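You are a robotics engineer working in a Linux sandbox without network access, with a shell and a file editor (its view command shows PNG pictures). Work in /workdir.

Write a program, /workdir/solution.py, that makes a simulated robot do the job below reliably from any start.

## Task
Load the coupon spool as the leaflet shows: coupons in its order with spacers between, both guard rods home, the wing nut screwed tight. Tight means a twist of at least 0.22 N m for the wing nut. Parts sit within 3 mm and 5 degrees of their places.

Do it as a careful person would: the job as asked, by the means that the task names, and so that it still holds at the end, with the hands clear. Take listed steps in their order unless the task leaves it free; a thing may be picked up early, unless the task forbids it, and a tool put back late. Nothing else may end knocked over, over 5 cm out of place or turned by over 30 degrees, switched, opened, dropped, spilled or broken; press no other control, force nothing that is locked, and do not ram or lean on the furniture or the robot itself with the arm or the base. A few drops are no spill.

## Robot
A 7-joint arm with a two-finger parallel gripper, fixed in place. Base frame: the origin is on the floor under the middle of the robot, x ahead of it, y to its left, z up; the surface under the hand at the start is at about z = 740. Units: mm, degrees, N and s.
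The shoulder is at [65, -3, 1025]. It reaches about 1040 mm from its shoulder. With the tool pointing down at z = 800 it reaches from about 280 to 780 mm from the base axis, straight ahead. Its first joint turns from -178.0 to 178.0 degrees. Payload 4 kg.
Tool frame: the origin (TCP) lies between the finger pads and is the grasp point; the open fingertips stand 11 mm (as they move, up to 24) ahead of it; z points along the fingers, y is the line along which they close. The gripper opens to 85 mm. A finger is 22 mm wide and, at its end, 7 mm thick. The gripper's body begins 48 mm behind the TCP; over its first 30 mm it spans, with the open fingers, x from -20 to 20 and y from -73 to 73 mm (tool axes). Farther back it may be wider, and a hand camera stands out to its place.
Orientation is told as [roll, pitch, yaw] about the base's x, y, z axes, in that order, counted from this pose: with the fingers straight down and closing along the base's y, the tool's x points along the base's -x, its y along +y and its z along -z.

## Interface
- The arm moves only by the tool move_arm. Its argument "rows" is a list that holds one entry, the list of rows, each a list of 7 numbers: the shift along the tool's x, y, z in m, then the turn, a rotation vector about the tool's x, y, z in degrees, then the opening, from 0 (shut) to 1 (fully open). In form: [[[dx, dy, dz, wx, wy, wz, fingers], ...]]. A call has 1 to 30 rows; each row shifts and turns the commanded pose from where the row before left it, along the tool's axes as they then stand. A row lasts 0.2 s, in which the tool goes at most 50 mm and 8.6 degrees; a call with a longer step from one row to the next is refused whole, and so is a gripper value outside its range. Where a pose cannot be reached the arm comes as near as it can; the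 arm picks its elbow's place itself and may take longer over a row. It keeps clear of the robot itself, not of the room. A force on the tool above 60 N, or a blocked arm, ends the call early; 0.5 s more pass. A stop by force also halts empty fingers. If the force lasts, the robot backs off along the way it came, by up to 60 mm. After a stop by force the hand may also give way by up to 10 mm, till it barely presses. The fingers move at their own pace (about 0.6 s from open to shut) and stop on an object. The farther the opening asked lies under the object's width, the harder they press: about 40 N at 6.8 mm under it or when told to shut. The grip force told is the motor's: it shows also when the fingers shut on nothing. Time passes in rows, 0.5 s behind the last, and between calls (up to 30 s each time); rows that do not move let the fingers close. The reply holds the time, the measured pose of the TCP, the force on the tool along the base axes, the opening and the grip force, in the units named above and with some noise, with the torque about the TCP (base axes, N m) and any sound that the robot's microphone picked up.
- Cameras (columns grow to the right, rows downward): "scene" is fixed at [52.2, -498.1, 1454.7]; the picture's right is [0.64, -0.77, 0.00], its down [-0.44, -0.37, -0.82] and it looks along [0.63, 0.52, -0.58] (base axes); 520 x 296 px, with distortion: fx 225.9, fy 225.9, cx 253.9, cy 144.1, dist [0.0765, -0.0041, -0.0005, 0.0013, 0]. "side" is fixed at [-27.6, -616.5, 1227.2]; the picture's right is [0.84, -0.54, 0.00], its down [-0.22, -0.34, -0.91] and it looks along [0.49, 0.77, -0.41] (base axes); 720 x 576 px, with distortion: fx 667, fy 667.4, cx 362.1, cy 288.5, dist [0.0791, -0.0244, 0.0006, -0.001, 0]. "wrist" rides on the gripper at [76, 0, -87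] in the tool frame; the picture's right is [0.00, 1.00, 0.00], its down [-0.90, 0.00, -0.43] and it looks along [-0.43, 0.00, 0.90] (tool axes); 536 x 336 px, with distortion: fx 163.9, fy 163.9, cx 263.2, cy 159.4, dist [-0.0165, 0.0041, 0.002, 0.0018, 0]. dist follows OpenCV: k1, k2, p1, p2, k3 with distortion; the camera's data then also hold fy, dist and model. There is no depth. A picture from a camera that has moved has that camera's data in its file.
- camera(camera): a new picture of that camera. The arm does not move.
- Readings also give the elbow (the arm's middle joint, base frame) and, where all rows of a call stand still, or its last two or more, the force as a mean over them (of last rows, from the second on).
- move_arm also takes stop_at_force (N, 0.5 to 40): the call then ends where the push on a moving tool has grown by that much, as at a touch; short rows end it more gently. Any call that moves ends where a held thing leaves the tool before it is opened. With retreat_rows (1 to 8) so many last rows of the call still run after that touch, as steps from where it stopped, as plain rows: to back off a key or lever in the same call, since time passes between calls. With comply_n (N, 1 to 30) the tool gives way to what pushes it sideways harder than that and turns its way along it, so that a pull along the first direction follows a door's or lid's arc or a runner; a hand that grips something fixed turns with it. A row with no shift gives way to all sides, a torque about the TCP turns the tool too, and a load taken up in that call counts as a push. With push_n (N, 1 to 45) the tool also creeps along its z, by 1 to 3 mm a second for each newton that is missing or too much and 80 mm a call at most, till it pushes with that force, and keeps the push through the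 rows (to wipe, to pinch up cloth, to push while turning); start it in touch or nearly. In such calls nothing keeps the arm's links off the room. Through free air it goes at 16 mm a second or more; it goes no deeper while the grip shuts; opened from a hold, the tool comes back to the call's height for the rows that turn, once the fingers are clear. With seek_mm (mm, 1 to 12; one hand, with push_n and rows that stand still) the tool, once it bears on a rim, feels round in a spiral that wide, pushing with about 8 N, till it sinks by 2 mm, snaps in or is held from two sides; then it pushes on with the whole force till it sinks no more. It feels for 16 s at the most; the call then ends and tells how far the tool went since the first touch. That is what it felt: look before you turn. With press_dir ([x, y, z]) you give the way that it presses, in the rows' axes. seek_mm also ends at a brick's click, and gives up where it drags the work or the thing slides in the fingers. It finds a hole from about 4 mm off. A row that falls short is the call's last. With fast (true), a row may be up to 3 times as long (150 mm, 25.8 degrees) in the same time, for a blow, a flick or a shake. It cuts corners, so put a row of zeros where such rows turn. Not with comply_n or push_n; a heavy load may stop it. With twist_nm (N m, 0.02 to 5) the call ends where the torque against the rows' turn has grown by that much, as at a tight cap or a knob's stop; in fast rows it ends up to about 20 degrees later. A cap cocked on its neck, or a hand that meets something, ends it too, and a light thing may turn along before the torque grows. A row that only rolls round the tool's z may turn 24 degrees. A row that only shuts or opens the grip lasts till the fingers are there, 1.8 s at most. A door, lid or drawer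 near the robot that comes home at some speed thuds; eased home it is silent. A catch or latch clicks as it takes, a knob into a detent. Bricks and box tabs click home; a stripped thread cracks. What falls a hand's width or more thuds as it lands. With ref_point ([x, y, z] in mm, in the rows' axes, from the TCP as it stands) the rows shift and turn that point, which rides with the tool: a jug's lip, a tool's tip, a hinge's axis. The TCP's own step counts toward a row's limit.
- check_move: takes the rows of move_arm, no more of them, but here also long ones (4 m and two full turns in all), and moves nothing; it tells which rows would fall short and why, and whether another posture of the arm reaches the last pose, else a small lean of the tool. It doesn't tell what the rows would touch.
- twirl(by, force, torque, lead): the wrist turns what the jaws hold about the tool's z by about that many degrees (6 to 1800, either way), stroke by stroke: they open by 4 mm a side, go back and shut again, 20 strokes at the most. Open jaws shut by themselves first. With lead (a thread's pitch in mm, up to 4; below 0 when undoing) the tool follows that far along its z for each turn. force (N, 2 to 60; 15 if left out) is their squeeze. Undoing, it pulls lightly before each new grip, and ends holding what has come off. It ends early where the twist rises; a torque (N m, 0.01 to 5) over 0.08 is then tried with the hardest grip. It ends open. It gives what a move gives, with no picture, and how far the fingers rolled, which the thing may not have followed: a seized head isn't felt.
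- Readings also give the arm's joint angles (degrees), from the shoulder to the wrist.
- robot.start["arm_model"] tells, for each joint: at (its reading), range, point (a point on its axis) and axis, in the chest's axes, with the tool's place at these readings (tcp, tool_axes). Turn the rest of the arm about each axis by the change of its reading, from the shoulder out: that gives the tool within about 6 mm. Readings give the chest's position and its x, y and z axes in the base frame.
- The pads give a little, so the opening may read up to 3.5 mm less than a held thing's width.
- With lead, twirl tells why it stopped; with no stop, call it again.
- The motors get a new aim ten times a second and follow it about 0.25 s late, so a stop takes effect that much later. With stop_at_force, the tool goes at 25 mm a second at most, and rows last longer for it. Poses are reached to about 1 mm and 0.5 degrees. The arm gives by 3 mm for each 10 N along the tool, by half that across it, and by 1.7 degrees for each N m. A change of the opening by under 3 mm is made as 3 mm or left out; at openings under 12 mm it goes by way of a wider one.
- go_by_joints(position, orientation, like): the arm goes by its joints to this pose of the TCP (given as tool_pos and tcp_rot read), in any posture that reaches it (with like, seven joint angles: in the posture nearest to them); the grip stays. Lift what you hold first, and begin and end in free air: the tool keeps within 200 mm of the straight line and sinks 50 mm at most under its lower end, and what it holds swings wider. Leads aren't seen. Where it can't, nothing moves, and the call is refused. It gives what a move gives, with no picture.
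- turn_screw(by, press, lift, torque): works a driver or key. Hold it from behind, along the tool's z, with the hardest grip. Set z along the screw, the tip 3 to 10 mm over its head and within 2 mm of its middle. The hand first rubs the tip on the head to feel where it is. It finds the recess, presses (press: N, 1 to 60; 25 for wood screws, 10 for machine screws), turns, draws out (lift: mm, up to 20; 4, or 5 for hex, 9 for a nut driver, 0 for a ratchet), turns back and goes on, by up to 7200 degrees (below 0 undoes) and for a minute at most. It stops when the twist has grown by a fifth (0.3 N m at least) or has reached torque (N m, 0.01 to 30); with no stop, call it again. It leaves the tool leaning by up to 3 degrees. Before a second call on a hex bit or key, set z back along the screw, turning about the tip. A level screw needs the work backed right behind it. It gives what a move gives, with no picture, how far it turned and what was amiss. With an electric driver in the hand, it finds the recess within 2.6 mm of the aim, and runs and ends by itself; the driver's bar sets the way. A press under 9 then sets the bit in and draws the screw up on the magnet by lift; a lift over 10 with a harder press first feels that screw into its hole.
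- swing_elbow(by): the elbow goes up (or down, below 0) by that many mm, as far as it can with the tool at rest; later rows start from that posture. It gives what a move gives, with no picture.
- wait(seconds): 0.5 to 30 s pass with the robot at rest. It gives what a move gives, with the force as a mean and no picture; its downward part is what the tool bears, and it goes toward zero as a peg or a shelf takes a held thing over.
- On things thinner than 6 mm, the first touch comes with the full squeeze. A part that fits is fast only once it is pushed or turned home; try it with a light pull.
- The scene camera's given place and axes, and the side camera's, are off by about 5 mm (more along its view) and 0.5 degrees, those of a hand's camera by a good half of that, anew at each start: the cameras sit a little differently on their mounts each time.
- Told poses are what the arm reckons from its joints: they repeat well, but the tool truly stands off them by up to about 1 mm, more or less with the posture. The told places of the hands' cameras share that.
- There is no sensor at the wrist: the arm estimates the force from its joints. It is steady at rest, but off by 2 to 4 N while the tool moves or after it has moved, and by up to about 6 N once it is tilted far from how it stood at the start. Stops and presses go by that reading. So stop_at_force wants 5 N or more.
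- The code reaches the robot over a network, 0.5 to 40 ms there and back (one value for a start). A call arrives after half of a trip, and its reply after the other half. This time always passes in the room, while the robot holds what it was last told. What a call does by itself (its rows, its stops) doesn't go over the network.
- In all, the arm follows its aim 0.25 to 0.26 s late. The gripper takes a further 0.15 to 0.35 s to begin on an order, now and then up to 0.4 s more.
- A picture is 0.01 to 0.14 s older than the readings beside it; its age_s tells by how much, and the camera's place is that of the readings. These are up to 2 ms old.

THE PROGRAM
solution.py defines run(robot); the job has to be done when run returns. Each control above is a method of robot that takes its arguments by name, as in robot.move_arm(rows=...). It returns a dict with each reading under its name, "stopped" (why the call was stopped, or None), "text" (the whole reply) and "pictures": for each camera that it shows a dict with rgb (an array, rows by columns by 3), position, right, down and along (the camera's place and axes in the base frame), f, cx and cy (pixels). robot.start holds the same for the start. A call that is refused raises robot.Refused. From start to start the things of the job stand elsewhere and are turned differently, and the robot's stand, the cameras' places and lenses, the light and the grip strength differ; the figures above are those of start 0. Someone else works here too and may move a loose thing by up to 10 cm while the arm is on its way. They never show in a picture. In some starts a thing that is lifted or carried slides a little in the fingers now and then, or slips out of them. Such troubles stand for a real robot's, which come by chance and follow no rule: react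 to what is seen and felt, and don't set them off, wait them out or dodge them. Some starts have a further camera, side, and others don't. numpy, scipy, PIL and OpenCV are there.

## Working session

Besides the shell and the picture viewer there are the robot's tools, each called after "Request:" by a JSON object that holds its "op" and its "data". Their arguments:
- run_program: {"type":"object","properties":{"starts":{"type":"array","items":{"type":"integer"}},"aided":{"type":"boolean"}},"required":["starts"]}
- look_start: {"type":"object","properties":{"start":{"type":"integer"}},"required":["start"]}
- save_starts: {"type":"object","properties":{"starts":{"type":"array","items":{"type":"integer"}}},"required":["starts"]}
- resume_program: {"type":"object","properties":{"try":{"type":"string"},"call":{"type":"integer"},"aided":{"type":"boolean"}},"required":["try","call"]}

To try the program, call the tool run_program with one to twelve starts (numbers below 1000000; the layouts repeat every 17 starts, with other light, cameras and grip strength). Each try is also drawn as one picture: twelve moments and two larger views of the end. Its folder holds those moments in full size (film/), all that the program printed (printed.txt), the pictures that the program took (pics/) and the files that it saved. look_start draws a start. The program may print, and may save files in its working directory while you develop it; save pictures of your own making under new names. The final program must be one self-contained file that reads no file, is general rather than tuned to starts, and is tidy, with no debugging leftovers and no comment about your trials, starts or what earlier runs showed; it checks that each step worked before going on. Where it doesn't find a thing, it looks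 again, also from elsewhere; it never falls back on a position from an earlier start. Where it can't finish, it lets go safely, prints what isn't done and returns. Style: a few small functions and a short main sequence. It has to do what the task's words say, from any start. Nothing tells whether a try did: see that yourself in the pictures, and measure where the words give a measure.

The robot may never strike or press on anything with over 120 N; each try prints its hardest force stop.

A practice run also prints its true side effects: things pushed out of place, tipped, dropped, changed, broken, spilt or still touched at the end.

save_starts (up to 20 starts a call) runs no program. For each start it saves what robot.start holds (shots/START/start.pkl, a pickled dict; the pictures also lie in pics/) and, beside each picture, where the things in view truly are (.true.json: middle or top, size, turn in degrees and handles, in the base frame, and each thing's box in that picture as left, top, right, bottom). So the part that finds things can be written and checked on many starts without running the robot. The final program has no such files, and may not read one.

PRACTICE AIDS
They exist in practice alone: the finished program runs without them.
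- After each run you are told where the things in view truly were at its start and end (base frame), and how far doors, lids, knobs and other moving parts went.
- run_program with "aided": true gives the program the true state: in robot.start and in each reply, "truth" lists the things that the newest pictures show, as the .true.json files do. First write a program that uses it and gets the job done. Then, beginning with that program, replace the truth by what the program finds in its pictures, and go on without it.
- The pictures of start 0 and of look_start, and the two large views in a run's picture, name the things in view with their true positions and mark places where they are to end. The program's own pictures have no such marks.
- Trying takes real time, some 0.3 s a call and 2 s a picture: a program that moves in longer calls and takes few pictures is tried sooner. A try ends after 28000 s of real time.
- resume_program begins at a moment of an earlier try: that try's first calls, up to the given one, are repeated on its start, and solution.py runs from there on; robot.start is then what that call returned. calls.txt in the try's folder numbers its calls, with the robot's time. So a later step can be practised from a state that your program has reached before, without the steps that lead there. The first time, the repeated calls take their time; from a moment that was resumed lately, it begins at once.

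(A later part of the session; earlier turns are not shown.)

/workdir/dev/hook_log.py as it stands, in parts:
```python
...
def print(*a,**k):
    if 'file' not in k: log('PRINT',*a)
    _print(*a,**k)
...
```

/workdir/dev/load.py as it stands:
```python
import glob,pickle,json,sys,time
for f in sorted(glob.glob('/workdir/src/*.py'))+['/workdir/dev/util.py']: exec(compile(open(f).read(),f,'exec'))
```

```bash
cd /workdir; cat src/d_map.py src/e_plan.py
```

```text
# ---------------------------------------------------------------- finding things on the bench

MAP_STEP = 2.5
MAP_CELLS = np.mgrid[-100:920:MAP_STEP, -900:900:MAP_STEP].transpose(1, 2, 0)
TO_TINTS = np.array([[0.4, 0.4, 0.4], [3, -3, 0], [1.5, 1.5, -3]], np.float32).T / 3     # light, red, yellow
PALETTE = [("bench", -0.02, 0, 0), ("grey", -0.05, 0.16, -0.04), ("white", 0.12, 0.16, -0.03),
           ("black", -0.22, 0.16, -0.04), ("red", -0.12, 1.15, 0.55), ("green", -0.02, -0.4, 0.08),
           ("orange", -0.04, 0.6, 0.7), ("orange", -0.04, 0.45, 0.44),
           ("yellow", -0.16, 0.22, 0.33), ("yellow", 0.06, 0.3, 0.68), ("yellow", 0.14, 0.16, 0.28)]


def top_view(views, height):
    """The median tints at this height, as seen from above, less the bench's own."""
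    points = np.dstack([MAP_CELLS, np.full(MAP_CELLS.shape[:2], height)])
    layers = np.empty((len(views), *points.shape), np.float32)
    for view, layer in zip(views, layers):
        tints, hand = np.log(view.rgb + 12) @ TO_TINTS, np.zeros(view.rgb.shape[:2], np.uint8)
        for body in ([placed(view.tool, s.points) for s in hand_solids(view.width)[:7]]
                     + [points_of(t.kind.solids, t.pose) for t in view.load]):
            cv2.fillConvexPoly(hand, cv2.convexHull(view.pixels(body).astype(np.int32)), 1)
        tints[cv2.dilate(hand, np.ones((9, 9))) > 0] = np.nan
        pixels = np.vstack([view.pixels(strip) for strip in np.array_split(points, 12)]).astype(np.float32)
        layer[:] = cv2.remap(tints, pixels, None, cv2.INTER_LINEAR, borderValue=[np.nan] * 3)
        rays = points - view.camera[:3, 3]
        layer[norm(rays[..., :2], axis=2) > -1.4 * rays[..., 2]] = np.nan
    layers.sort(0)
    count = np.isfinite(layers).sum(0, keepdims=True)
    tints = sum(np.take_along_axis(layers, k, 0)[0] for k in ((count - 1).clip(0) // 2, count // 2)) / 2
    seen = tints[count[0, ..., 0] > 0]
    return tints - np.median(seen[seen[:, 1] < np.percentile(seen[:, 1], 30)], 0)


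def colour_map(views, clutter):
    """A mask for each colour on the bench top, seen from above; "any" is all but the bare bench."""
    tints = top_view(views, BENCH + 15)
    unlike = [norm(tints - np.float32(tint), axis=2) for _, *tint in PALETTE]
    masks = {entry[0]: np.zeros(tints.shape[:2], bool) for entry in PALETTE}
    for (colour, *_), here in zip(PALETTE, unlike == np.min(unlike, 0)):
        masks[colour] |= here
    bare = cv2.erode(np.uint8(masks["bench"]), np.ones((5, 5)))
    outline = max(cv2.findContours(bare, cv2.RETR_EXTERNAL, cv2.CHAIN_APPROX_SIMPLE)[0], key=cv2.contourArea)
    top = (cv2.fillConvexPoly(bare * 0, cv2.convexHull(outline), 1) > 0) & np.isfinite(tints[..., 0])
    masks["any"] = ~masks["bench"]
    masks["bulky"] = grown(~grown(masks["bench"], 20), 20)
    return {colour: mask & top & (clutter is None or ~clutter) for colour, mask in masks.items()}


def grown(mask, margin):
    return cv2.dilate(np.uint8(mask), np.ones((int(2 * margin / MAP_STEP) + 1,) * 2)) > 0


def footprints(things, margin):
    """The cells that the things cover."""
    mask = np.zeros(MAP_CELLS.shape[:2], np.uint8)
    for thing in things:
        corners = (points_of(thing.kind.solids, thing.pose)[:, :2] - MAP_CELLS[0, 0]) / MAP_STEP
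        cv2.fillConvexPoly(mask, cv2.convexHull(corners[:, ::-1].round().astype(np.int32)), 1)
    return grown(mask, margin)


def likely_spots(inside, outside, size):
    """The six poses, with their merits, at which an outline of this size best parts the two masks."""
    offsets = around(MAP_STEP * (norm(size) // (2 * MAP_STEP) + 6), MAP_STEP)
    cells, half = np.dstack(np.meshgrid(offsets, offsets, 0, indexing="ij")), np.divide(size, 2)
    merit, angles = np.full(inside.shape, -1.0), np.zeros(inside.shape)
    for angle in range(0, 180 if len(size) == 2 else 1, 5):
        spots = np.abs(placed(pose(turn=-angle * UP), cells)[..., :2])
        beyond = (spots - half).max(2) if len(size) == 2 else norm(spots, axis=2) - half
        match = sum(cv2.filter2D(np.float32(mask), -1, band / band.sum(), borderType=cv2.BORDER_CONSTANT)
                    for mask, band in ((inside, np.abs(beyond + 5) < 4), (outside, np.abs(beyond - 7) < 4))) - 1
        angles[match > merit] = angle
        merit = np.maximum(merit, match)
    for _ in range(6):
        cell = np.unravel_index(merit.argmax(), merit.shape)
        spot = pose((*MAP_CELLS[cell], BENCH), angles[cell] * UP)
        yield spot if spot[:3, 1] @ spot[:3, 3] > 0 else spot @ pose(turn=180 * UP), merit[cell]
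        merit[norm(MAP_CELLS - MAP_CELLS[cell], axis=2) < 20] = -1


def best_views(views, thing, others):
    """The three views that show most of the thing's outline, and from steeply above."""
    def worth(view):
        sight = view.camera[:3, 3] - thing.at
        return view.outline(thing, others)[2].sum() * sight[2] / norm(sight)

    return sorted(views, key=worth)[-3:]


def candidates(name, masks, found):
    """Where to look for a thing: where its colour shows; white things also all over the base and the stack."""
    kind, bases = KINDS[name], [t for t in found if t.name == "base"]
    taken = [t for t in found if t.at[2] < BENCH + PEG + 4 and not (kind.holds and t.name in ("board", "base"))]
    plate = footprints(bases, 8) & masks["white"]
    ground = masks["bench"] | masks["grey"] | plate if kind.holds else masks["bench"]
    yield from likely_spots(masks[kind.colour] & ~plate & ~footprints(taken, 4),
                            ~masks[kind.colour] if name in LEAFLET_ORDER else ground, kind.size)
    for base, x, y in product(bases if kind.colour == "white" else [], around(72, 18), around(36, 18)):
        yield base.pose @ pose((x, y, 0)), 0.2
    stack = [t for t in found if t.kind.thick and t.at[2] > BENCH + COLLAR - 2]
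    for top, way in product(stack[-1:] if name == "spacer" else [], ANY_WAY[::3]):
        yield top.pose @ pose(turn=way * UP) @ pose((18, 0, top.kind.thick)), 0.2


def clashes(thing, others):
    return any(gap_between(thing.kind.solids, thing.pose, t) < -3.5 for t in others if t.name != "leaflet")


def plausible(thing, masks, found):
    """Whether a part stands clear of what was found before, and a coupon's face shows its own colour."""
    coloured = thing.name not in LEAFLET_ORDER or masks[thing.kind.colour][footprints([thing], 0)].mean() > 0.25
    return coloured and not clashes(thing, found)


def find_one(name, views, masks, found):
    """The likeliest thing of this name that is not among those found, or None."""
    for holder, side in product([t for t in found if t.name == "holder" and name == "rod"], (-1, 1)):
        rod = Thing(name, holder.pose @ pose(np.multiply(HOLDER_SLOT, (side, 1, 1))))
        if all(norm(t.at - rod.at) > 20 for t in found) and locate(rod, best_views(views, rod, found), found, 6) > 0.5:
            return rod
    kind = KINDS[name]
    best, least = None, 0.68 if kind.holds else 0.42
    for spot, merit in candidates(name, masks, found):
        if merit < 0.15:
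            continue
        guesses = resting_poses(Thing(name, spot), found)
        thing = Thing(name, guesses[0])
        support = locate(thing, best_views(views, thing, found), found, 9, guesses)
        seen = not kind.holds or support > enough(name) and plausible(thing, masks, found)
        if seen and support + merit / 2 > least:
            best, least = thing, support + merit / 2
        if least > 0.92:
            break
    return best


def find_things(views, masks, names, known=()):
    """Small things are looked for after large ones, and black ones last, when the shadows are accounted for."""
    found = list(known)
    for name in sorted(names, key=lambda name: (KINDS[name].colour == "black", name == "spacer")):
        found += filter(None, [find_one(name, views, masks, found)])
    return found[len(known):]

# ---------------------------------------------------------------- planning

# A hold taken in one way and at one lean, with so much spare opening and the hand shifted aside along the pads.
Grip = namedtuple("Grip", "hold way lean spare aside", defaults=(0, 16, 0))
DETOUR = 400        # the cost of a grip after which the part must be laid down and taken again


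class Cell:
    """The arm, and what is known about the things around it."""

    def __init__(self, robot):
        self.arm, self.mount = Arm(robot), np.zeros(6)
        self.loose = []         # on the bench, the spool base among them
        self.fitted = {}        # on the spool, each with its pose on the base
        self.held = None        # in the hand, with its pose in the tool's axes
        self.grip = None        # how it is held
        self.origin = None      # where it was picked up
        self.clutter = None     # map cells that hold what is no part of the job
        self.free = []          # spots of bare bench
        self.failed = []        # poses of the tool at which something went wrong

    @property
    def things(self):
        return self.loose + list(self.fitted)

    @property
    def base(self):
        return self.named("base")[0]

    def named(self, *names):
        return [t for t in self.things if t.name in names]

    def look(self):
        picture = self.arm.robot.camera(camera="wrist")["pictures"]["wrist"]
        return View(picture, self.arm.width, self.mount, self.held)


def clearance(tool, opening, things):
    """The least room between the hand at this pose and the things or the bench."""
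    hand = hand_solids(int(opening))
    gaps = [gap_between(hand, tool, t) for t in things if norm((t.at - tool[:3, 3])[:2]) < 420]
    return min(gaps + [points_of(hand[2:3] + hand[5:], tool)[:, 2].min() - BENCH])


def crowding(tools, opening, things, least=1.5):
    """A cost for the hand coming close to things at these poses."""
    room = min(clearance(tool, opening, things) for tool in tools)
    return 3 * max(0, 12 - room) if room > least else np.inf


def strain(cell, tool, rise):
    """A cost for how awkward the pose is for the arm, which must also reach rise above it."""
    _, _, _, spin, _, lean, _ = to_polar(tool)
    if lean < -42 or not reachable(tool) or not reachable(raised(tool, rise)):
        return np.inf
    failures = sum(norm((tool - failed)[:2, 3]) < 60 and norm(numbers(inv(failed) @ tool)[3:]) < 20
                   for failed in cell.failed)
    swivel = max(0, abs(wrist_joints(tool)[0]) - 70)
    return max(lean, -1.3 * lean) + lean ** 2 / 70 + abs(spin) / 20 + swivel / 2 + 20 * failures


def cheapest(options, rough, extra):
    """The least sum of two costs, and its option. extra is worked out only where it can matter."""
    least, best = np.inf, None
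    for cost, option in sorted(((rough(option), option) for option in options), key=lambda pair: pair[0]):
        if cost < least:
            cost += extra(option)
        if cost < least:
            least, best = cost, option
    return least, best


def seat(cell, name):
    """Where the next part of this name belongs on the base, and from how far above that it goes on."""
    if name == "rod":
        foot = np.array([ROD_HOLE * (-1) ** sum(t.name == "rod" for t in cell.fitted), 0, PLATE])
        mouth = placed(cell.fitted[cell.named("bar")[0]], (foot[0], 0, KINDS["bar"].thick))
        return pose(mouth, np.degrees(np.cross(UP, mouth - foot) / norm(mouth - foot))), SHAFT
    level = NUT_START if name == "nut" else COLLAR + sum(t.kind.thick for t in cell.fitted)
    return pose(level * UP), POST - level


def place_pose(cell, load, turn, depth):
    """The tool's pose that has the load, turned about its axis, this deep on the post or in the bar."""
    place, entry = seat(cell, load.name)
    return cell.base.pose @ place @ pose((entry - depth) * UP, turn * UP) @ inv(load.pose)


def plan_place(cell, load, grip):
    """The cost of the easiest way to put the load on, and the turn that it then has."""
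    depth = SHAFT - 14 if load.name == "rod" else 11
    return cheapest(ALONG if load.name == "bar" else ANY_WAY,
                    lambda turn: strain(cell, place_pose(cell, load, turn, depth), depth + 25),
                    lambda turn: crowding([place_pose(cell, load, turn, depth)], grip.hold.width + 10,
                                          cell.named("base", "holder", "leaflet") + list(cell.fitted)[-3:]))


def righting_cost(load):
    """A cost for how far from upright the hand can stand the load; it settles by itself from there."""
    cosine = (hand_pose((0, 0, 0), 0, RIGHTING) @ load.pose)[2, 2]
    tilt = np.degrees(np.arccos(np.clip(abs(cosine) if load.name == "spacer" else cosine, -1, 1)))
    return tilt ** 2 / 10 if tilt < 42 and load.name in ("spacer", "nut") else np.inf


def plan_set_down(cell):
    """The tool's pose that stands the held part up on a free spot, or else lays it ready for a better grip."""
    def tools_for(option):
        tool = pose((*option[:2], 0), option[2] * UP) @ leaning
        part = Thing(load.name, tool @ load.pose)
        turn, lean = (180, 56) if load.name == "rod" else (0, -32)
        return [tool] + [hand_pose(part.middle + 10 * UP, bearing(part.pose[:3, 2]) + turn, lean)] * (not stands)

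    def extra(option):
        tools = tools_for(option)
        room = min(gap_between(load.kind.solids, tools[0] @ load.pose, t) for t in cell.things)
        return np.inf if room < 20 else max(0, 70 - room) + crowding(
            [raised(tool, height) for tool in tools for height in (0, 60)], cell.grip.hold.width + 12, cell.things)

    load, stands = cell.held, righting_cost(cell.held) < np.inf
    leans = [RIGHTING] if stands else sorted(range(-32, 57, 8), key=abs)
    leaning = min((hand_pose((0, 0, 0), 0, lean) for lean in leans),
                  key=lambda tool: round(abs((tool @ load.pose)[2, 2] - (not load.kind.lying)), 1))
    leaning = raised(leaning, BENCH + 2 - lowest_point(cell, leaning))
    spots = sorted(cell.free, key=lambda spot: norm(spot - cell.base.at[:2]))[:60]
    _, best = cheapest([(*spot, heading) for spot in spots for heading in ANY_WAY],
                       lambda option: sum(strain(cell, tool, CLEAR) for tool in tools_for(option)), extra)
    if not best:
        raise Trouble(f"there is no room to set the {load.name} down")
    return tools_for(best)[0]


def closing_line(thing, grip):
    return (thing.pose @ grip.hold.frame @ pose(turn=grip.way * UP))[:3, 0]


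def is_stray(cell, thing):
    """Whether this is a coupon that has come off its peg, and so may lie on top of another."""
    pegs = [placed(board.pose, (*peg, PEG)) for board in cell.named("board") for peg in PEGS]
    return thing.name in LEAFLET_ORDER and all(norm(thing.at - peg) > 4.5 for peg in pegs)


def grip_pose(cell, thing, grip):
    """The tool's pose for this grip, with the fingertips clear of what the thing rests on."""
    middle, sin = (thing.pose @ grip.hold.frame)[:3, 3], np.sin(np.radians(grip.lean))
    depth = min(2 if is_stray(cell, thing) else grip.hold.depth, middle[2] - floor_under(middle, cell.loose) - 1.2)
    aside = 11 * sin * abs(sin) + grip.aside    # a lean brings the thing towards the pads' lower corner
    ahead = (depth - 11 * abs(sin) + aside * sin) / np.sqrt(1 - sin ** 2)
    tool = hand_pose(middle, bearing(closing_line(thing, grip)) + 90, grip.lean)
    return tool @ pose((aside, 0, ahead - fingertips(grip.hold.width)))


def way_down(tool):
    return [raised(tool, height) for height in (3, 16, 32, 65, 100)]


def sidestep(cell, thing):
    """The shortest free shift that brings a thing out from under the parts on the spool."""
    roof = footprints([t for t in cell.fitted if t.at[2] > thing.middle[2]], 5)
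    others = [t for t in cell.things if t is not thing]
    for far, way in product(range(0, 150, 7), ANY_WAY):
        shift = placed(pose(turn=way * UP), (far, 0, min(far, 4)))
        steps = [Thing(thing.name, pose(share * shift) @ thing.pose) for share in np.linspace(1, 0, far // 7 + 2)[:-1]]
        if not (roof & footprints(steps[:1], 0)).any() and not (far and any(clashes(t, others) for t in steps)):
            return pose(shift)
    raise Trouble(f"the {thing.name} is caught under the spool")


def held_as(thing, tool):
    return Thing(thing.name, inv(tool) @ thing.pose)


def regrip_cost(thing, load, grip):
    """A cost for how the load lies in the hand; DETOUR if it must be laid down and taken again.

    A rod goes on if it is held by its head, with the shaft ahead and where the camera sees it.
    """
    if load.name == "rod":
        slope = np.degrees(np.arctan2(-load.pose[0, 2], -load.pose[2, 2]))
        return abs(slope) if grip.hold is load.kind.holds[0] and -19 < slope < 41 else DETOUR
    return 0 if thing.upright else min(righting_cost(load), DETOUR)


def goes_on(thing, load, grip):
    """Whether the thing can go on the spool without being set down first."""
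    return (thing.upright or thing.name == "rod") and regrip_cost(thing, load, grip) < DETOUR


def plan_grip(cell, thing):
    """The easiest grip by which the thing can be picked up, and if possible put on as it is then held."""
    def rough(grip):
        slant, tool = np.degrees(abs(closing_line(thing, grip)[2])), grip_pose(cell, thing, grip)
        unusual = 20 * np.log2(1 + [h is grip.hold for h in thing.kind.holds].index(True))
        return np.inf if slant > 31 else (strain(cell, tool, LIFT) + slant + unusual + 2 * (16 - grip.spare)
                                          + 4 * abs(grip.aside) + regrip_cost(thing, held_as(thing, tool), grip))

    def extra(grip):
        tool, opening = grip_pose(cell, thing, grip), grip.hold.width + grip.spare
        load, top = held_as(thing, tool), in_reach(raised(shift @ tool, CLEAR))
        cost = crowding(way_down(tool), opening, others)
        if cost == np.inf or not reachable(top):
            return np.inf
        way_out = line(raised(shift @ tool, LIFT), top, 60)[:-1]
        if min(gap_between(thing.kind.solids, p @ load.pose, t) for p in way_out for t in others) < 5:
            return np.inf
        cost += crowding([raised(shift @ tool, 3)] + way_out, opening, others) + norm((top - tool)[:2, 3]) / 3
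        return cost + (min(plan_place(cell, load, grip)[0], DETOUR) if goes_on(thing, load, grip) else 0)

    shift, others = sidestep(cell, thing), [t for t in cell.things if t is not thing]
    for spares, asides in (([16], [0]), ([16, 7], [0, -5, 5])):
        _, grip = cheapest([Grip(hold, *choice) for hold in thing.kind.holds
                            for choice in product(hold.ways, range(-40, 65, 8), spares, asides)], rough, extra)
        if grip:
            return grip
    raise Trouble(f"there is no way to grip the {thing.name}")


def lowest_point(cell, tool):
    """How low the hand and its load hang at this pose."""
    points = [points_of(hand_solids(int(cell.arm.opening)), tool)]
    points += [points_of(cell.held.kind.solids, tool @ cell.held.pose)] if cell.held else []
    return np.vstack(points)[:, 2].min()


def overhead(cell, tool, extra=0):
    """The pose above this one at which hand and load pass over post and rods."""
    return in_reach(raised(tool, max(0, BENCH + CLEAR + extra - lowest_point(cell, tool))))


def travel(cell, target):
    """Goes up, across and down to target, higher where the leaflet is in the way."""
    arm = cell.arm
    arc = [arm.aim] + arm.arc(overhead(cell, arm.aim), overhead(cell, target))
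    for extra in (0, 50, 100):
        across = [overhead(cell, tool, extra) for tool in arc]
        if all(clearance(tool, arm.opening, cell.named("leaflet")) > 15 for tool in across[1:-2]):
            break
    marks = [arm.aim] + across + [target]
    arm.move([tool for a, b in zip(marks, marks[1:]) for tool in line(a, b, 45)[:-1]] + [target])
```

```bash
cd /workdir; cat src/f_steps.py
```

```text
# ---------------------------------------------------------------- looking round

def view_from(cell, tool):
    travel(cell, in_reach(tool))
    cell.arm.unwind()
    return cell.look()


def above(point, height, spin=0):
    return hand_pose((point[0], point[1], BENCH + height), bearing(point - SHOULDER) + spin)


def scan_bench(cell, shift):
    """Pictures along two arcs over the bench, but for those from which the robot's stand keeps the arm."""
    side, views = -1 if cell.loose and bearing(cell.base.at - SHOULDER) < -15 else 1, []
    cell.arm.opening = cell.arm.opening if cell.held else 85
    for out, azimuths in ((200, (95, 55, 15, -25)), (440, (-20, 5, 30, 55, 80))):
        for azimuth in azimuths:
            with suppress(Blocked):
                views.append(view_from(cell, from_polar(out, side * (azimuth + shift), BENCH + 320, 0, 0, 20, 0)))
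    if len(views) < 6:
        raise Trouble("the arm cannot get over the bench")
    return views


def find_fixtures(cell, views, masks):
    """Finds base, board, holder and leaflet. The base's ends are alike, so it keeps the way it faced."""
    found = find_things(views, masks, FIXTURES)
    if not found or found[0].name != "base":
        raise Trouble("the spool base was not found")
    if cell.loose and found[0].pose[:3, 0] @ cell.base.pose[:3, 0] < 0:
        found[0].pose = found[0].pose @ pose(turn=180 * UP)
    cell.loose = found
    follow_base(cell)


def calibrate(cell, views, close):
    """Finds how the wrist camera really sits, from the survey and close views of the base."""
    marks = cell.named("base", "board") + find_things(views, colour_map(views, None), ["bar"], cell.things)
    others = marks + cell.named("leaflet")
    fit(marks, views + close, others, spans=np.geomspace(14, 1.5, 20), calibrate=True)
    if min(quality(cell.base, [view], others) for view in close) < 0.42:
        raise Trouble("the pictures of the base do not agree")
    find_fixtures(cell, views, colour_map(views, None))


def survey(cell, attempt):
    """Looks over the whole bench, each time from somewhat elsewhere, and finds what is still loose."""
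    shift, first = -(7 * attempt % 16), cell.clutter is None
    views = scan_bench(cell, shift)
    find_fixtures(cell, views, colour_map(views, cell.clutter))
    close = [view_from(cell, overhead(cell, above(cell.base.at, CLEAR + 15, spin + shift))) for spin in (110, 0, -110)]
    if first:
        calibrate(cell, views, close)
    masks = colour_map(views, cell.clutter)
    cell.loose += find_things(views + close, masks, STEPS[len(cell.fitted) + bool(cell.held):], cell.things)
    cell.free = MAP_CELLS[::24, ::24][~grown(~(masks["bench"] | masks["any"]), 70)[::24, ::24]]
    if first:
        complete = len(cell.loose) == len(FIXTURES + STEPS)
        cell.clutter = grown(masks["any"] & ~footprints(cell.loose, 30), 8) & complete


def follow_base(cell):
    for thing, place in cell.fitted.items():
        thing.pose = cell.base.pose @ place


def shows(cell, thing, view):
    return view.outline(thing, cell.things)[2].sum() > 80


def remeasure(cell, thing, views, reach, guesses, swing=None):
    """Measures a thing near its pose, and from the guesses if that fits poorly. Returns the quality."""
    others, trial = [t for t in cell.things if t is not thing], Thing(thing.name, thing.pose)
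    support = locate(thing, views, others, reach, swing=swing)
    better = support < 0.7 and guesses and locate(trial, views, others, reach + 2, guesses)
    if better and better > support + 0.08:
        thing.pose, support = trial.pose, better
    return support


def measure_part(cell, part, views, reach):
    """Measures a loose part; a standing one shows best in the last view alone.

    One that fell may rest otherwise than it seemed, or aslant.
    """
    others, telling = [t for t in cell.things if t is not part], views[-1:] if part.upright else views
    guesses = resting_poses(part, others)
    guesses += [raised(guess, part.kind.thick) for guess in guesses if is_stray(cell, part)]
    if remeasure(cell, part, telling, reach, guesses) < enough(part.name):
        fit([part], views, others, np.array([8, 8, 8, 15, 15, 8]), (8, 6, 4, 3, 2, 1.5, 1.5))
        if quality(part, views[-1:], others) < 0.7:
            raise Trouble(f"the {part.name} is not where it was")


def check_surroundings(cell, view):
    """Makes sure that the tall things near the hand still stand where they stood."""
    for tall in cell.named("base", "holder"):
        if norm((tall.at - view.tool[:3, 3])[:2]) < 280 and shows(cell, tall, view):
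            others = [t for t in cell.things if t is not tall]
            if locate(Thing(tall.name, tall.pose), [view], others, 5) < enough(tall.name):
                raise Trouble(f"the {tall.name} is not where it was")


def bar_lead(cell):
    return bearing(cell.fitted[cell.named("bar")[0]][:3, 0])


def bar_poses(cell):
    """How the top bar may rest on the stack: a knock can turn it round the post, and a rod can drag it aslant."""
    level = raised(cell.base.pose, COLLAR + sum(t.kind.thick for t in cell.fitted if t.name != "bar"))
    slopes = () if any(t.name == "nut" for t in cell.fitted) else (-JAMMED, JAMMED)
    return every_turn(level, 3) + [level @ pose(2 * UP, (bar_lead(cell) + turn) * UP) @ pose(turn=(0, slope, 0))
                                   for turn in around(6, 2) for slope in slopes]


def measure_spool(cell, views, reach, swing=None):
    """Measures the base, and first the top bar once it is on: that shows best where the post is."""
    base, bars = cell.base, [t for t in cell.fitted if t.name == "bar"]
    for bar in bars:
        if remeasure(cell, bar, views, reach, bar_poses(cell), swing) < 0.42:
            raise Trouble("the top bar is not where it was")
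        base.pose[:2, 3] = bar.at[:2]
    if not bars or any(shows(cell, base, view) for view in views):
        if remeasure(cell, base, views, 1 if bars else reach, [], swing or reach) < 0.42:
            raise Trouble("the base is not where it was")
    cell.fitted.update({bar: inv(base.pose) @ bar.pose for bar in bars})
    follow_base(cell)


def measure_load(cell, view):
    """Measures where the held part is in the hand; it may have slid down or swung. False if it is not made out."""
    load, heading, best = view.load[0], heading_of(view.tool), 0
    search(load, [view], [], heading, y=around(1, 0.5), rx=around(4, 0.25) if load.name == "rod" else [0])
    start = load.pose
    for ranges in ({"x": around(1, 0.5), "ry": around(2, 0.5)}, {"z": around(8, 0.5) - 4, "ry": around(20, 0.5)}):
        load.pose = start
        search(load, [view], [], heading, y=around(0.5, 0.5), **ranges)
        fit([load], [view], [], np.array([0.8, 0.8, 1.5, 2, 2, 2]), (2, 1.5, 1.5, 1.5))
        support = quality(load, [view], [])
        if best < 0.7 and support > max(best + 0.08, 0.45):
            cell.held.pose, best = inv(view.tool) @ load.pose, support
    return best > 0


# ---------------------------------------------------------------- handling parts

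def approach(cell, thing):
    """Brings the open hand to just over the thing, measuring it on the way down. Returns the grip."""
    def as_planned():
        tools, others = way_down(grip_pose(cell, thing, grip)), [t for t in cell.things if t is not thing]
        return (norm(numbers(inv(planned) @ thing.pose)[3:]) < 12
                and crowding(tools, grip.hold.width + grip.spare, others, 0.5) < np.inf)

    for _ in range(3):
        grip, planned = plan_grip(cell, thing), thing.pose
        cell.arm.opening = min(85, grip.hold.width + 40)
        views = [view_from(cell, overhead(cell, grip_pose(cell, thing, grip)))]
        measure_part(cell, thing, views, 7)
        check_surroundings(cell, views[0])
        if as_planned():
            cell.arm.opening = grip.hold.width + grip.spare
            cell.arm.slide(raised(grip_pose(cell, thing, grip), 32))
            measure_part(cell, thing, views + [cell.look()], 3)
        if as_planned():
            return grip
    raise Trouble(f"it is unclear how the {thing.name} lies")


def pick(cell, thing):
    arm, grip = cell.arm, approach(cell, thing)
    tool, width, shift = grip_pose(cell, thing, grip), grip.hold.width, sidestep(cell, thing)
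    arm.slide(raised(tool, 28))
    if arm.feel(tool) > 2.5:
        raise Trouble(f"the fingers met something beside the {thing.name}")
    arm.set_opening(width - 8)
    if abs(arm.width - width) > 3.6:
        arm.set_opening(width + grip.spare)
        raise Trouble(f"the {thing.name} was not gripped squarely")
    cell.loose.remove(thing)
    cell.held, cell.grip, cell.origin = held_as(thing, arm.tool), grip, shift @ thing.pose
    arm.move(line(arm.aim, shift @ arm.aim, 8) + line(shift @ arm.aim, raised(shift @ arm.aim, LIFT), 12))


def let_go(cell):
    cell.arm.set_opening(cell.grip.hold.width + 12)
    cell.held = None
    cell.arm.slide(raised(cell.arm.aim, 30), 15)


def set_down(cell, tool):
    """Lowers the held part to this pose of the tool, or till it touches, and lets go."""
    travel(cell, raised(tool, LIFT))
    cell.arm.feel(tool)
    let_go(cell)


def put_back(cell):
    set_down(cell, cell.origin @ inv(cell.held.pose))


def rearrange(cell):
    """Stands the held part up, or lays it so that it is easier to take. Returns it as it then rests."""
    tool, part = plan_set_down(cell), cell.held
    set_down(cell, tool)
    part.pose = tool @ part.pose
    if abs(part.pose[2, 2]) > 0.7:
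        part.pose = pose((*part.middle[:2], BENCH), bearing(part.pose[:3, 0]) * UP)
    cell.loose.append(part)
    return part


def fetch(cell, name):
    """Picks up the part of this name that is nearest to the spool, so that it can go on."""
    parts = [t for t in cell.loose if t.name == name]
    if not parts:
        for stray in [t for t in cell.loose if is_stray(cell, t)]:      # the part may lie under it
            pick(cell, stray)
            rearrange(cell)
        raise Trouble(f"the {name} was not found")
    part = min(parts, key=lambda t: norm(t.at - cell.base.at))
    for _ in range(4):
        pick(cell, part)
        if goes_on(part, cell.held, cell.grip) and plan_place(cell, cell.held, cell.grip)[0] < np.inf:
            return
        part = rearrange(cell)
    raise Trouble(f"the {name} cannot be brought upright")


def beside(cell, tool):
    """A pose near this one at which the camera sees the held part against the bare bench."""
    tip = cell.held.pose @ pose(-SHAFT * UP * (cell.held.name == "rod"))

    def backdrop(pose_):
        eye, point = (pose_ @ CAMERA_ON_TOOL)[:3, 3], (pose_ @ tip)[:3, 3]
        spot = point + (point - eye) * (point[2] - BENCH) / max(eye[2] - point[2], 20)
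        sight = np.linspace(point, spot, 8)[3:]
        return min(s.gap(placed(inv(t.pose), sight)) for t in cell.things for s in t.kind.solids)

    shifts = [pose(turn=way * UP)[:3, 0] * far for far in (50, 75) for way in ANY_WAY[::2]]
    return max((in_reach(pose(shift) @ tool) for shift in shifts), key=lambda p: min(backdrop(p), 25))


def line_up(cell, offset):
    """Brings the held part to just above its post or hole, measuring both. Returns its turn, or None."""
    arm, (_, turn) = cell.arm, plan_place(cell, cell.held, cell.grip)
    if turn is None:
        return None
    first = view_from(cell, beside(cell, overhead(cell, place_pose(cell, cell.held, turn, -22))))
    measure_spool(cell, [first], 8)
    if not measure_load(cell, first):
        return None
    cell.held.pose = pose((*offset, 0)) @ cell.held.pose
    arm.move(line(arm.aim, place_pose(cell, cell.held, turn, -22)))
    arm.slide(place_pose(cell, cell.held, turn, -8), 10)
    measure_spool(cell, [first, cell.look()], 2)
    arm.slide(place_pose(cell, cell.held, turn, -5))
    return turn


def lower(cell, turn):
    """Lowers the held part as far as the hand can follow it. Backs out if it sticks."""
    arm, start, depth = cell.arm, cell.arm.aim, 10
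    near, entry = [cell.base] + list(cell.fitted)[-3:], seat(cell, cell.held.name)[1]
    while depth + 2 <= entry and min(clearance(place_pose(cell, cell.held, turn, depth + 1), opening, near)
                                     for opening in (cell.grip.hold.width, cell.grip.hold.width + 12)) > 2:
        depth += 1
    if arm.feel(place_pose(cell, cell.held, turn, depth), 8) < 4:
        return True
    arm.slide(start, 12)
    return False


def is_there(cell, part, view, reach, least):
    """Measures a part on the spool. True if its own edges show, and not those that it would hide."""
    guesses = every_turn(part.pose, 3) if part.name in ("bar", "nut") else []
    support = locate(part, [view], cell.things, reach, guesses)
    under = [t for t in (cell.base, *cell.fitted) if t.name not in ("rod", "nut")][-1]
    found, total = evidence(under, [view], cell.things) - evidence(under, [view], cell.things + [part])
    return support > max(least, 0.27 + 0.5 * found / max(total, 1))


def level_bar(cell, bar):
    """Presses the raised end of the top bar down with shut fingers."""
    end = bar.pose @ pose((ROD_HOLE * np.sign(bar.pose[2, 0]), 0, 0))
    tool = above(end[:3, 3], COLLAR + sum(t.kind.thick for t in cell.fitted) + fingertips(0) + 0.5)
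    cell.arm.opening = 0
    travel(cell, raised(tool, LIFT))
    cell.arm.feel(tool, 15)
    cell.arm.slide(raised(tool, LIFT))


def view_of_seat(cell, name, spin):
    """A picture of the place of the next part, with the spool measured and its top bar level."""
    for _ in range(3):
        cell.arm.opening = 85
        view = view_from(cell, above((cell.base.pose @ seat(cell, name)[0])[:3, 3], CLEAR + 15, spin))
        measure_spool(cell, [view], 5)
        slanting = [t for t in cell.fitted if t.name == "bar" and abs(t.pose[2, 0]) > 0.1]
        if not slanting:
            return view
        level_bar(cell, *slanting)
    raise Trouble("the top bar stays jammed")


def confirm(cell, name, least=0.42):
    """Looks whether the part sits in its place, and if so counts it as fitted."""
    for spin in (0, 90):
        view = view_of_seat(cell, name, spin)
        place = cell.base.pose @ seat(cell, name)[0]
        part = Thing(name, place)
        if is_there(cell, part, view, 1.5, least) and norm(part.at - place[:3, 3]) < 3.2:
            cell.fitted[part] = inv(cell.base.pose) @ part.pose
            return True
    return False


def straighten_rod(cell):
    """A rod that fell into the top bar may stand beside its hole in the base; two pinches set it upright."""
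    proud = cell.base.pose @ seat(cell, "rod")[0] @ pose(12 * UP)
    if not is_there(cell, Thing("rod", proud), cell.look(), 6, 0.5):
        return False
    for ways in (ALONG, ACROSS):
        straddle(cell, Thing("rod", proud), ways)
        cell.arm.set_opening(13)
        cell.arm.set_opening(30)
    if not confirm(cell, "rod"):
        raise Trouble("the rod does not drop into the base")
    return True


def fell_into_place(cell, name):
    """Whether a part that was lost sight of is on the spool. The bare post looks much like a spacer's hole."""
    return confirm(cell, name, 0.62 if name == "spacer" else 0.42) or name == "rod" and straighten_rod(cell)


def fit_part(cell, name, again):
    """One step of the leaflet: fetches the part and puts it on, feeling round a little if it sticks."""
    if not cell.held:
        if again and fell_into_place(cell, name):
            return
        if name in ("rod", "nut") and abs(bar_lead(cell)) > 4:
            turn_bar(cell, 0)
        fetch(cell, name)
    for offset in ((0, 0), (1.3, 0), (-1.3, 0), (0, 1.3), (0, -1.3)):
        turn = line_up(cell, offset) if cell.held.name == name else None
        if turn is None:
            break
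        if lower(cell, turn):
            let_go(cell)
            if not confirm(cell, name):
                raise Trouble(f"the {name} is not seen in its place")
            return
    put_back(cell)
    raise Trouble(f"the {name} would not go on")


# ---------------------------------------------------------------- the wing nut

def measure_nut(cell, nut):
    """Measures spool and nut. Returns the pose for gripping its hub, wound up for a stroke and leant into reach."""
    view = cell.look()
    measure_spool(cell, [view], 4, 20)
    if locate(nut, [view], cell.things, 1, every_turn(nut.pose, 6)) < 0.4:
        raise Trouble("the nut is not seen on the post")
    nut.pose[:2, 3] = cell.base.at[:2]
    cell.fitted[nut] = inv(cell.base.pose) @ nut.pose
    tool = min((grip_pose(cell, nut, Grip(nut.kind.holds[0], way)) for way in ACROSS),
               key=lambda tool: abs(to_polar(tool)[3] - 50))
    lean = np.degrees(np.cross(UP, (in_reach(tool) - tool)[:3, 3]) / WRIST)
    return pose(nut.middle, lean) @ pose(-nut.middle) @ tool


def straddle(cell, thing, ways):
    """Lowers the open fingers round a part on the spool, closing in the easiest of these ways."""
    tools = [grip_pose(cell, thing, Grip(thing.kind.holds[0], way, lean)) for way in ways for lean in around(24, 8)]
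    descend(cell, min(tools, key=lambda tool: strain(cell, tool, LIFT)))


def descend(cell, tool):
    cell.arm.opening = 54
    travel(cell, raised(tool, 30))
    if cell.arm.feel(tool) > 2.5:
        raise Trouble("the fingers met something on the spool")


def turn_bar(cell, lead):
    """Pushes one end of the top bar round the post with one finger, till it stands at this angle to the base."""
    arm, bar, turn = cell.arm, cell.named("bar")[0], lead - bar_lead(cell)
    end = min((bar.pose @ pose(turn=way * UP) @ pose((ROD_HOLE, 0, 0)) for way in ALONG),
              key=lambda frame: abs(norm((frame[:3, 3] - SHOULDER)[:2]) - 480))
    straddle(cell, Thing("bar", end), ACROSS)
    start, play = arm.aim, pose(end[:3, 1] * np.sign(turn) * (arm.width - bar.kind.size[1]) / 2)

    def swung(share):
        return bar.pose @ pose(turn=share * turn * UP) @ inv(bar.pose)

    arm.move(line(start, play @ start, 2) + sampled(lambda share: swung(share) @ play @ start, 2))
    arm.slide(swung(1) @ start, 5)
    cell.fitted[bar] = cell.fitted[bar] @ pose(turn=turn * UP)
    follow_base(cell)


def stroke(cell, nut, bar):
    """Turns the gripped nut as far as the wrist goes, or till the bar lags. True once it is tight.

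    It is also tight when it takes the whole spool round with it, which needs more twist still.
    """
    arm, facing, lag = cell.arm, bearing(cell.base.pose[:3, 0]), min(bar_lead(cell) - 1, -1.3)
    for _ in range(int((to_polar(arm.aim)[3] + 110) / 15)):
        arm.follow(line(arm.aim, arm.aim @ pose(turn=15 * UP)))
        gap = (cell.fitted[nut] - cell.fitted[bar])[2, 3] - bar.kind.thick
        cell.fitted[nut] = cell.fitted[nut] @ pose(-min(gap, PITCH * 15 / 360) * UP, -15 * UP)
        if gap < 1.6 or arm.reading["wrist_torque"][2] > TIGHT / 2:
            twist = arm.twist()
            if twist > TIGHT:
                return True
            measure_spool(cell, [cell.look()], 4, 20)
            if wrap(facing - bearing(cell.base.pose[:3, 0])) > (3 if twist > TIGHT / 2 else 8):
                return True
            if bar_lead(cell) < lag:
                break
    return False


def tighten(cell, *_):
    """Screws the nut down by its hub, half a turn at a time, and with feeling once it nears the bar."""
    arm, nut, bar = cell.arm, cell.named("nut")[0], cell.named("bar")[0]
    travel(cell, in_reach(above(cell.base.at, CLEAR + 15)))
    descend(cell, measure_nut(cell, nut))
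    for _ in range(30):
        tool = measure_nut(cell, nut)
        if not -1 < bar_lead(cell) < BAR_LEAD + 2:
            turn_bar(cell, BAR_LEAD)
            descend(cell, tool)
            tool = measure_nut(cell, nut)
        halfway = arm.aim @ pose(turn=(to_polar(arm.aim)[3] - to_polar(tool)[3]) / 2 * UP)
        arm.move(line(arm.aim, halfway)[:-1] + line(halfway, tool))
        arm.set_opening(10)
        tight = arm.width < 24 and stroke(cell, nut, bar)
        arm.set_opening(54)
        if tight:
            return arm.slide(raised(arm.aim, 30), 15)
    raise Trouble("the nut does not come tight")


def check_rods(cell, *_):
    """Looks once more that both rods are home: the top bar can drag them out of the base as it turns."""
    measure_spool(cell, [cell.look()], 4, 20)
    cell.fitted = {thing: place for thing, place in cell.fitted.items() if thing.name != "rod"}
    if not all(fell_into_place(cell, "rod") for _ in range(2)):
        raise Trouble("a rod is not home")


# ---------------------------------------------------------------- the job

def take_stock(cell, what, trouble):
    """Notes a trouble, and whether the hand still holds its part."""
    print(f"Trouble with the {what}: {trouble}")
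    cell.failed.append(cell.arm.aim)
    if cell.held and cell.arm.width < cell.grip.hold.width - 4:
        cell.held = None
    if not cell.held and cell.arm.width < 30:
        cell.arm.set_opening(30)


def persist(cell, step, name):
    """Does a step; after any trouble it looks over the bench and tries again."""
    for attempt in range(10):
        try:
            if attempt or cell.clutter is None:
                survey(cell, attempt)
            return step(cell, name, attempt > 0)
        except (Trouble, cell.arm.robot.Refused) as trouble:
            take_stock(cell, name, trouble)
    raise Trouble(f"the {name} could not be done")


def withdraw(cell):
    """Puts back what the hand may still hold, and takes the hand clear."""
    for _ in range(3):
        try:
            if cell.held:
                put_back(cell)
            return cell.arm.slide(overhead(cell, cell.arm.aim, 60))
        except (Trouble, cell.arm.robot.Refused) as trouble:
            take_stock(cell, "way out", trouble)


def run(robot):
    cell = Cell(robot)
    jobs = [(fit_part, name) for name in STEPS] + [(tighten, "tightening"), (check_rods, "rod check")]
    try:
        while jobs:
            persist(cell, *jobs[0])
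            del jobs[0]
        print("The spool is loaded and its nut is tight.")
    except Trouble as trouble:
        print(f"Not done: {', '.join(name for _, name in jobs)}; {trouble}.")
    withdraw(cell)
```

```bash
cd /workdir; cat dev/pics.py; python3 - <<'E'
import pickle,numpy as np
R=pickle.load(open('tmp/colours.pkl','rb'))
for n in ('copper','scaled','brass','coated','aluminium','nut','bar','spacer','base'):
    T=np.array([o[n][1] for r,o in R if n in o]); print(n,len(T),np.percentile(T,[0,10,50,90,100],axis=0).round(2).T.tolist())
E
```

```text
exec(open('/workdir/dev/load.py').read())
def nm(t): return t['name'].split()[0] if t['name'].endswith('coupon') else t['name'].split()[-1]
def mid(name):
    pts=np.vstack([s.points for s in KINDS[name].solids]); return (pts.min(0)+pts.max(0))/2
def pics(run): return pickle.load(open(run+'/pics.pkl','rb'))
def view_of(p,held=True):
    pic={**p['pic'],'rgb':cv2.imdecode(p['pic']['rgb'],1)}
    return View(pic,p['width'],p['mount'].copy(),held and p['held'] and Thing(*p['held']))
def truth_of(p,name,at):
    c=[t for t in p['truth'] if nm(t)==name]
    return min(c,key=lambda t:norm(np.array(t['centre'])-at)) if c else None
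copper 61 [[-0.12, -0.09, -0.05, -0.02, 0.01], [0.4, 0.52, 0.59, 0.64, 0.67], [0.44, 0.53, 0.61, 0.65, 0.71]]
scaled 61 [[-0.25, -0.24, -0.22, -0.19, -0.17], [0.15, 0.16, 0.17, 0.17, 0.18], [-0.07, -0.06, -0.05, -0.04, -0.04]]
brass 62 [[-0.06, -0.01, 0.04, 0.12, 0.19], [0.14, 0.2, 0.26, 0.31, 0.33], [0.2, 0.39, 0.6, 0.67, 0.7]]
coated 62 [[-0.1, -0.07, -0.06, -0.03, -0.01], [-0.43, -0.41, -0.39, -0.33, -0.28], [0.06, 0.06, 0.07, 0.08, 0.08]]
aluminium 62 [[0.07, 0.11, 0.14, 0.18, 0.24], [0.12, 0.15, 0.16, 0.18, 0.19], [-0.09, -0.06, -0.04, -0.02, 0.03]]
nut 62 [[-0.22, -0.16, -0.11, -0.07, -0.06], [0.15, 0.17, 0.19, 0.23, 0.26], [0.22, 0.27, 0.33, 0.38, 0.48]]
bar 61 [[-0.12, -0.11, -0.08, -0.05, -0.03], [0.81, 0.88, 0.97, 1.08, 1.14], [0.35, 0.38, 0.45, 0.49, 0.54]]
spacer 62 [[0.08, 0.1, 0.14, 0.17, 0.2], [0.09, 0.12, 0.14, 0.16, 0.17], [-0.08, -0.05, -0.03, 0.0, 0.02]]
base 63 [[0.01, 0.03, 0.06, 0.13, 0.18], [0.16, 0.16, 0.17, 0.18, 0.2], [-0.04, -0.01, -0.0, 0.01, 0.03]]
```

```bash
cd /workdir; cat dev/load.py; python3 - <<'E'
s=open('src/d_map.py').read()
a=s.index('PALETTE = ['); b=s.index('\n\n\ndef top_view')
s=s[:a]+'''PALETTE = [("bench", -0.02, 0, 0), ("grey", -0.05, 0.16, -0.04), ("white", 0.12, 0.16, -0.03),
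           ("black", -0.22, 0.16, -0.04), ("green", -0.02, -0.4, 0.08),
           ("red", -0.12, 1.15, 0.55), ("red", -0.06, 0.8, 0.35), ("orange", -0.04, 0.6, 0.7),
           ("orange", -0.04, 0.45, 0.44), ("yellow", -0.16, 0.22, 0.33), ("yellow", -0.12, 0.28, 0.52),
           ("yellow", 0.06, 0.3, 0.68), ("yellow", 0.14, 0.16, 0.28)]'''+s[b:]
open('src/d_map.py','w').write(s)
E
time python3 dev/test_colour.py runs/046_* runs/045_* runs/044_* runs/040_* runs/038_* runs/036_* runs/035_* runs/034_* 2>&1 | tail -60
```

```text
import glob,pickle,json,sys,time
for f in sorted(glob.glob('/workdir/src/*.py'))+['/workdir/dev/util.py']: exec(compile(open(f).read(),f,'exec'))
copper 55
   034_start69 {'grey': 0.14, 'black': 0.19, 'orange': 0.17, 'yellow': 0.49} [-0.29  0.29  0.29]
   035_start70 {'grey': 0.12, 'black': 0.12, 'red': 0.11, 'orange': 0.34, 'yellow': 0.33} [-0.23  0.39  0.33]
   046_start162 {'orange': 0.75, 'yellow': 0.18} [-0.05  0.47  0.44]
   045_start151 {'orange': 0.75, 'yellow': 0.18} [-0.05  0.4   0.45]
  range [-0.29  0.29  0.29] [-0.05  0.59  0.6 ] [0.01 0.67 0.71]
scaled 55
   035_start70 {'grey': 0.11, 'black': 0.12, 'red': 0.11, 'orange': 0.34, 'yellow': 0.31} [-0.24  0.4   0.33]
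   034_start69 {'grey': 0.13, 'black': 0.21, 'orange': 0.17, 'yellow': 0.48} [-0.28  0.29  0.29]
   046_start163 {'black': 0.94} [-0.17  0.17 -0.05]
   046_start164 {'black': 0.97} [-0.19  0.17 -0.04]
  range [-0.28  0.15 -0.07] [-0.22  0.17 -0.05] [-0.17  0.4   0.33]
brass 56
   035_start70 {'grey': 0.11, 'black': 0.12, 'red': 0.11, 'orange': 0.34, 'yellow': 0.32} [-0.24  0.4   0.33]
   034_start69 {'grey': 0.14, 'black': 0.2, 'orange': 0.17, 'yellow': 0.47} [-0.29  0.29  0.29]
   046_start164 {'white': 0.15, 'yellow': 0.83} [0.13 0.14 0.2 ]
   038_start97 {'black': 0.15, 'yellow': 0.83} [0.03 0.24 0.6 ]
  range [-0.29  0.14  0.2 ] [0.04 0.26 0.6 ] [0.18 0.4  0.7 ]
coated 56
   035_start70 {'grey': 0.11, 'black': 0.12, 'red': 0.11, 'orange': 0.34, 'yellow': 0.32} [-0.24  0.4   0.33]
   034_start69 {'grey': 0.14, 'black': 0.2, 'orange': 0.17, 'yellow': 0.48} [-0.29  0.29  0.29]
   046_start164 {'bench': 0.21, 'green': 0.75} [-0.04 -0.33  0.08]
   038_start115 {'bench': 0.25, 'green': 0.75} [-0.04 -0.3   0.07]
  range [-0.29 -0.43  0.06] [-0.06 -0.38  0.07] [-0.01  0.4   0.33]
aluminium 56
   035_start70 {'grey': 0.11, 'black': 0.11, 'red': 0.11, 'orange': 0.34, 'yellow': 0.32} [-0.23  0.4   0.33]
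   034_start69 {'grey': 0.14, 'black': 0.21, 'orange': 0.17, 'yellow': 0.47} [-0.29  0.29  0.29]
   040_start120 {'grey': 0.15, 'white': 0.66, 'black': 0.2} [ 0.07  0.16 -0.04]
   045_start137 {'grey': 0.17, 'white': 0.67, 'black': 0.16} [ 0.08  0.14 -0.06]
  range [-0.29  0.12 -0.09] [ 0.14  0.16 -0.04] [0.24 0.4  0.33]
spacer 56
   035_start70 {'red': 0.35, 'orange': 0.57} [-0.31  0.64  0.45]
   034_start69 {'orange': 0.42, 'yellow': 0.52} [-0.4   0.49  0.53]
   046_start153 {'grey': 0.23, 'white': 0.59, 'black': 0.11} [0.09 0.16 0.01]
   046_start168 {'bench': 0.15, 'grey': 0.08, 'white': 0.69} [ 0.14  0.11 -0.04]
  range [-0.4   0.09 -0.08] [ 0.13  0.14 -0.03] [0.2  0.64 0.53]
nut 54
   045_start145 {'bench': 0.26, 'yellow': 0.66} [-0.06  0.21  0.31]
   046_start162 {'bench': 0.27, 'yellow': 0.68} [-0.07  0.21  0.35]
   045_start151 {'bench': 0.23, 'yellow': 0.69} [-0.08  0.18  0.27]
   036_start85 {'bench': 0.18, 'grey': 0.13, 'yellow': 0.69} [-0.07  0.16  0.22]
  range [-0.22  0.15  0.22] [-0.11  0.19  0.33] [-0.06  0.23  0.39]
base 57
   046_start153 {'white': 0.91} [ 0.18  0.18 -0.01]
   046_start164 {'white': 0.93} [ 0.12  0.16 -0.01]
   045_start136 {'white': 0.94} [0.17 0.19 0.  ]
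   045_start139 {'white': 0.93} [ 0.12  0.18 -0.01]
  range [-0.04  0.16 -0.04] [ 0.06  0.17 -0.  ] [0.18 0.2  0.03]
bar 56
   035_start70 {'grey': 0.21, 'white': 0.49, 'orange': 0.12, 'yellow': 0.11} [0.03 0.19 0.01]
   034_start69 {'grey': 0.43, 'white': 0.22, 'black': 0.09, 'yellow': 0.2} [-0.06  0.2   0.04]
   040_start121 {'red': 0.71, 'orange': 0.14} [-0.05  0.88  0.41]
   045_start145 {'grey': 0.1, 'red': 0.72, 'orange': 0.13} [-0.08  0.86  0.38]
  range [-0.12  0.19  0.01] [-0.08  0.97  0.44] [0.03 1.14 0.54]
real	0m23.102s
user	0m42.873s
sys	0m2.163s
```

```bash
cd /workdir; head -3 runs/034_start69/calls.txt | cut -c1-150; time python3 dev/test_survey.py runs/046_* runs/045_* runs/040_* runs/038_* 2>&1 | cut -c1-150
```

```text
1 4.0 s move_arm
2 4.8 s swing_elbow
3 4.9 s camera
046_start153 missing [] off [] z [] peg 1.1 26s
046_start154 missing [] off [] z [] peg 1.1 28s
046_start161 missing [] off [] z [] peg 1.4 27s
046_start162 missing [] off [] z [] peg 0.7 26s
046_start163 missing [] off [] z [] peg 0.8 26s
046_start164 missing [] off [] z [] peg 1.4 30s
046_start167 missing [] off ['rod 3'] z [] peg 1.2 29s
046_start168 missing [] off [] z [] peg 1.0 24s
046_start178 missing [] off [] z [] peg 1.4 28s
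046_start179 missing [] off [] z [] peg 0.8 25s
045_start136 missing [] off [] z [] peg 1.3 26s
045_start137 missing [] off [] z [] peg 1.3 24s
045_start138 missing [] off [] z [] peg 1.6 24s
045_start139 missing [] off [] z [] peg 1.2 21s
045_start140 missing [] off [] z [] peg 1.5 27s
045_start141 missing [] off [] z [] peg 2.0 22s
045_start144 missing [] off [] z [] peg 1.1 27s
045_start145 missing [] off [] z [] peg 1.0 25s
045_start150 missing [] off [] z [] peg 1.2 23s
045_start151 missing [] off [] z [] peg 1.1 26s
040_start119 missing [] off [] z [] peg 1.4 25s
040_start120 missing [] off [] z [] peg 1.4 24s
040_start121 missing [] off [] z [] peg 1.8 25s
040_start122 missing [] off [] z [] peg 0.8 26s
040_start123 missing [] off [] z [] peg 1.3 24s
040_start124 missing [] off [] z [] peg 0.7 24s
040_start125 missing [] off [] z [] peg 1.0 27s
runs/040_start126 the pictures of the base do not agree
040_start127 missing [] off [] z [] peg 1.2 27s
040_start128 missing [] off [] z [] peg 0.9 24s
038_start110 missing [] off [] z [] peg 1.4 23s
038_start111 missing [] off [] z [] peg 0.9 24s
038_start112 missing [] off [] z [] peg 0.6 26s
038_start113 missing [] off [] z [] peg 1.3 29s
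038_start114 missing [] off [] z [] peg 2.0 25s
038_start115 missing [] off [] z [] peg 0.8 27s
038_start116 missing [] off [] z [] peg 0.9 27s
038_start117 missing [] off [] z [] peg 1.4 24s
038_start118 missing [] off [] z [] peg 1.0 26s
038_start97 missing [] off [] z [] peg 0.8 26s
real	8m30.930s
user	16m36.520s
sys	0m3.942s
```

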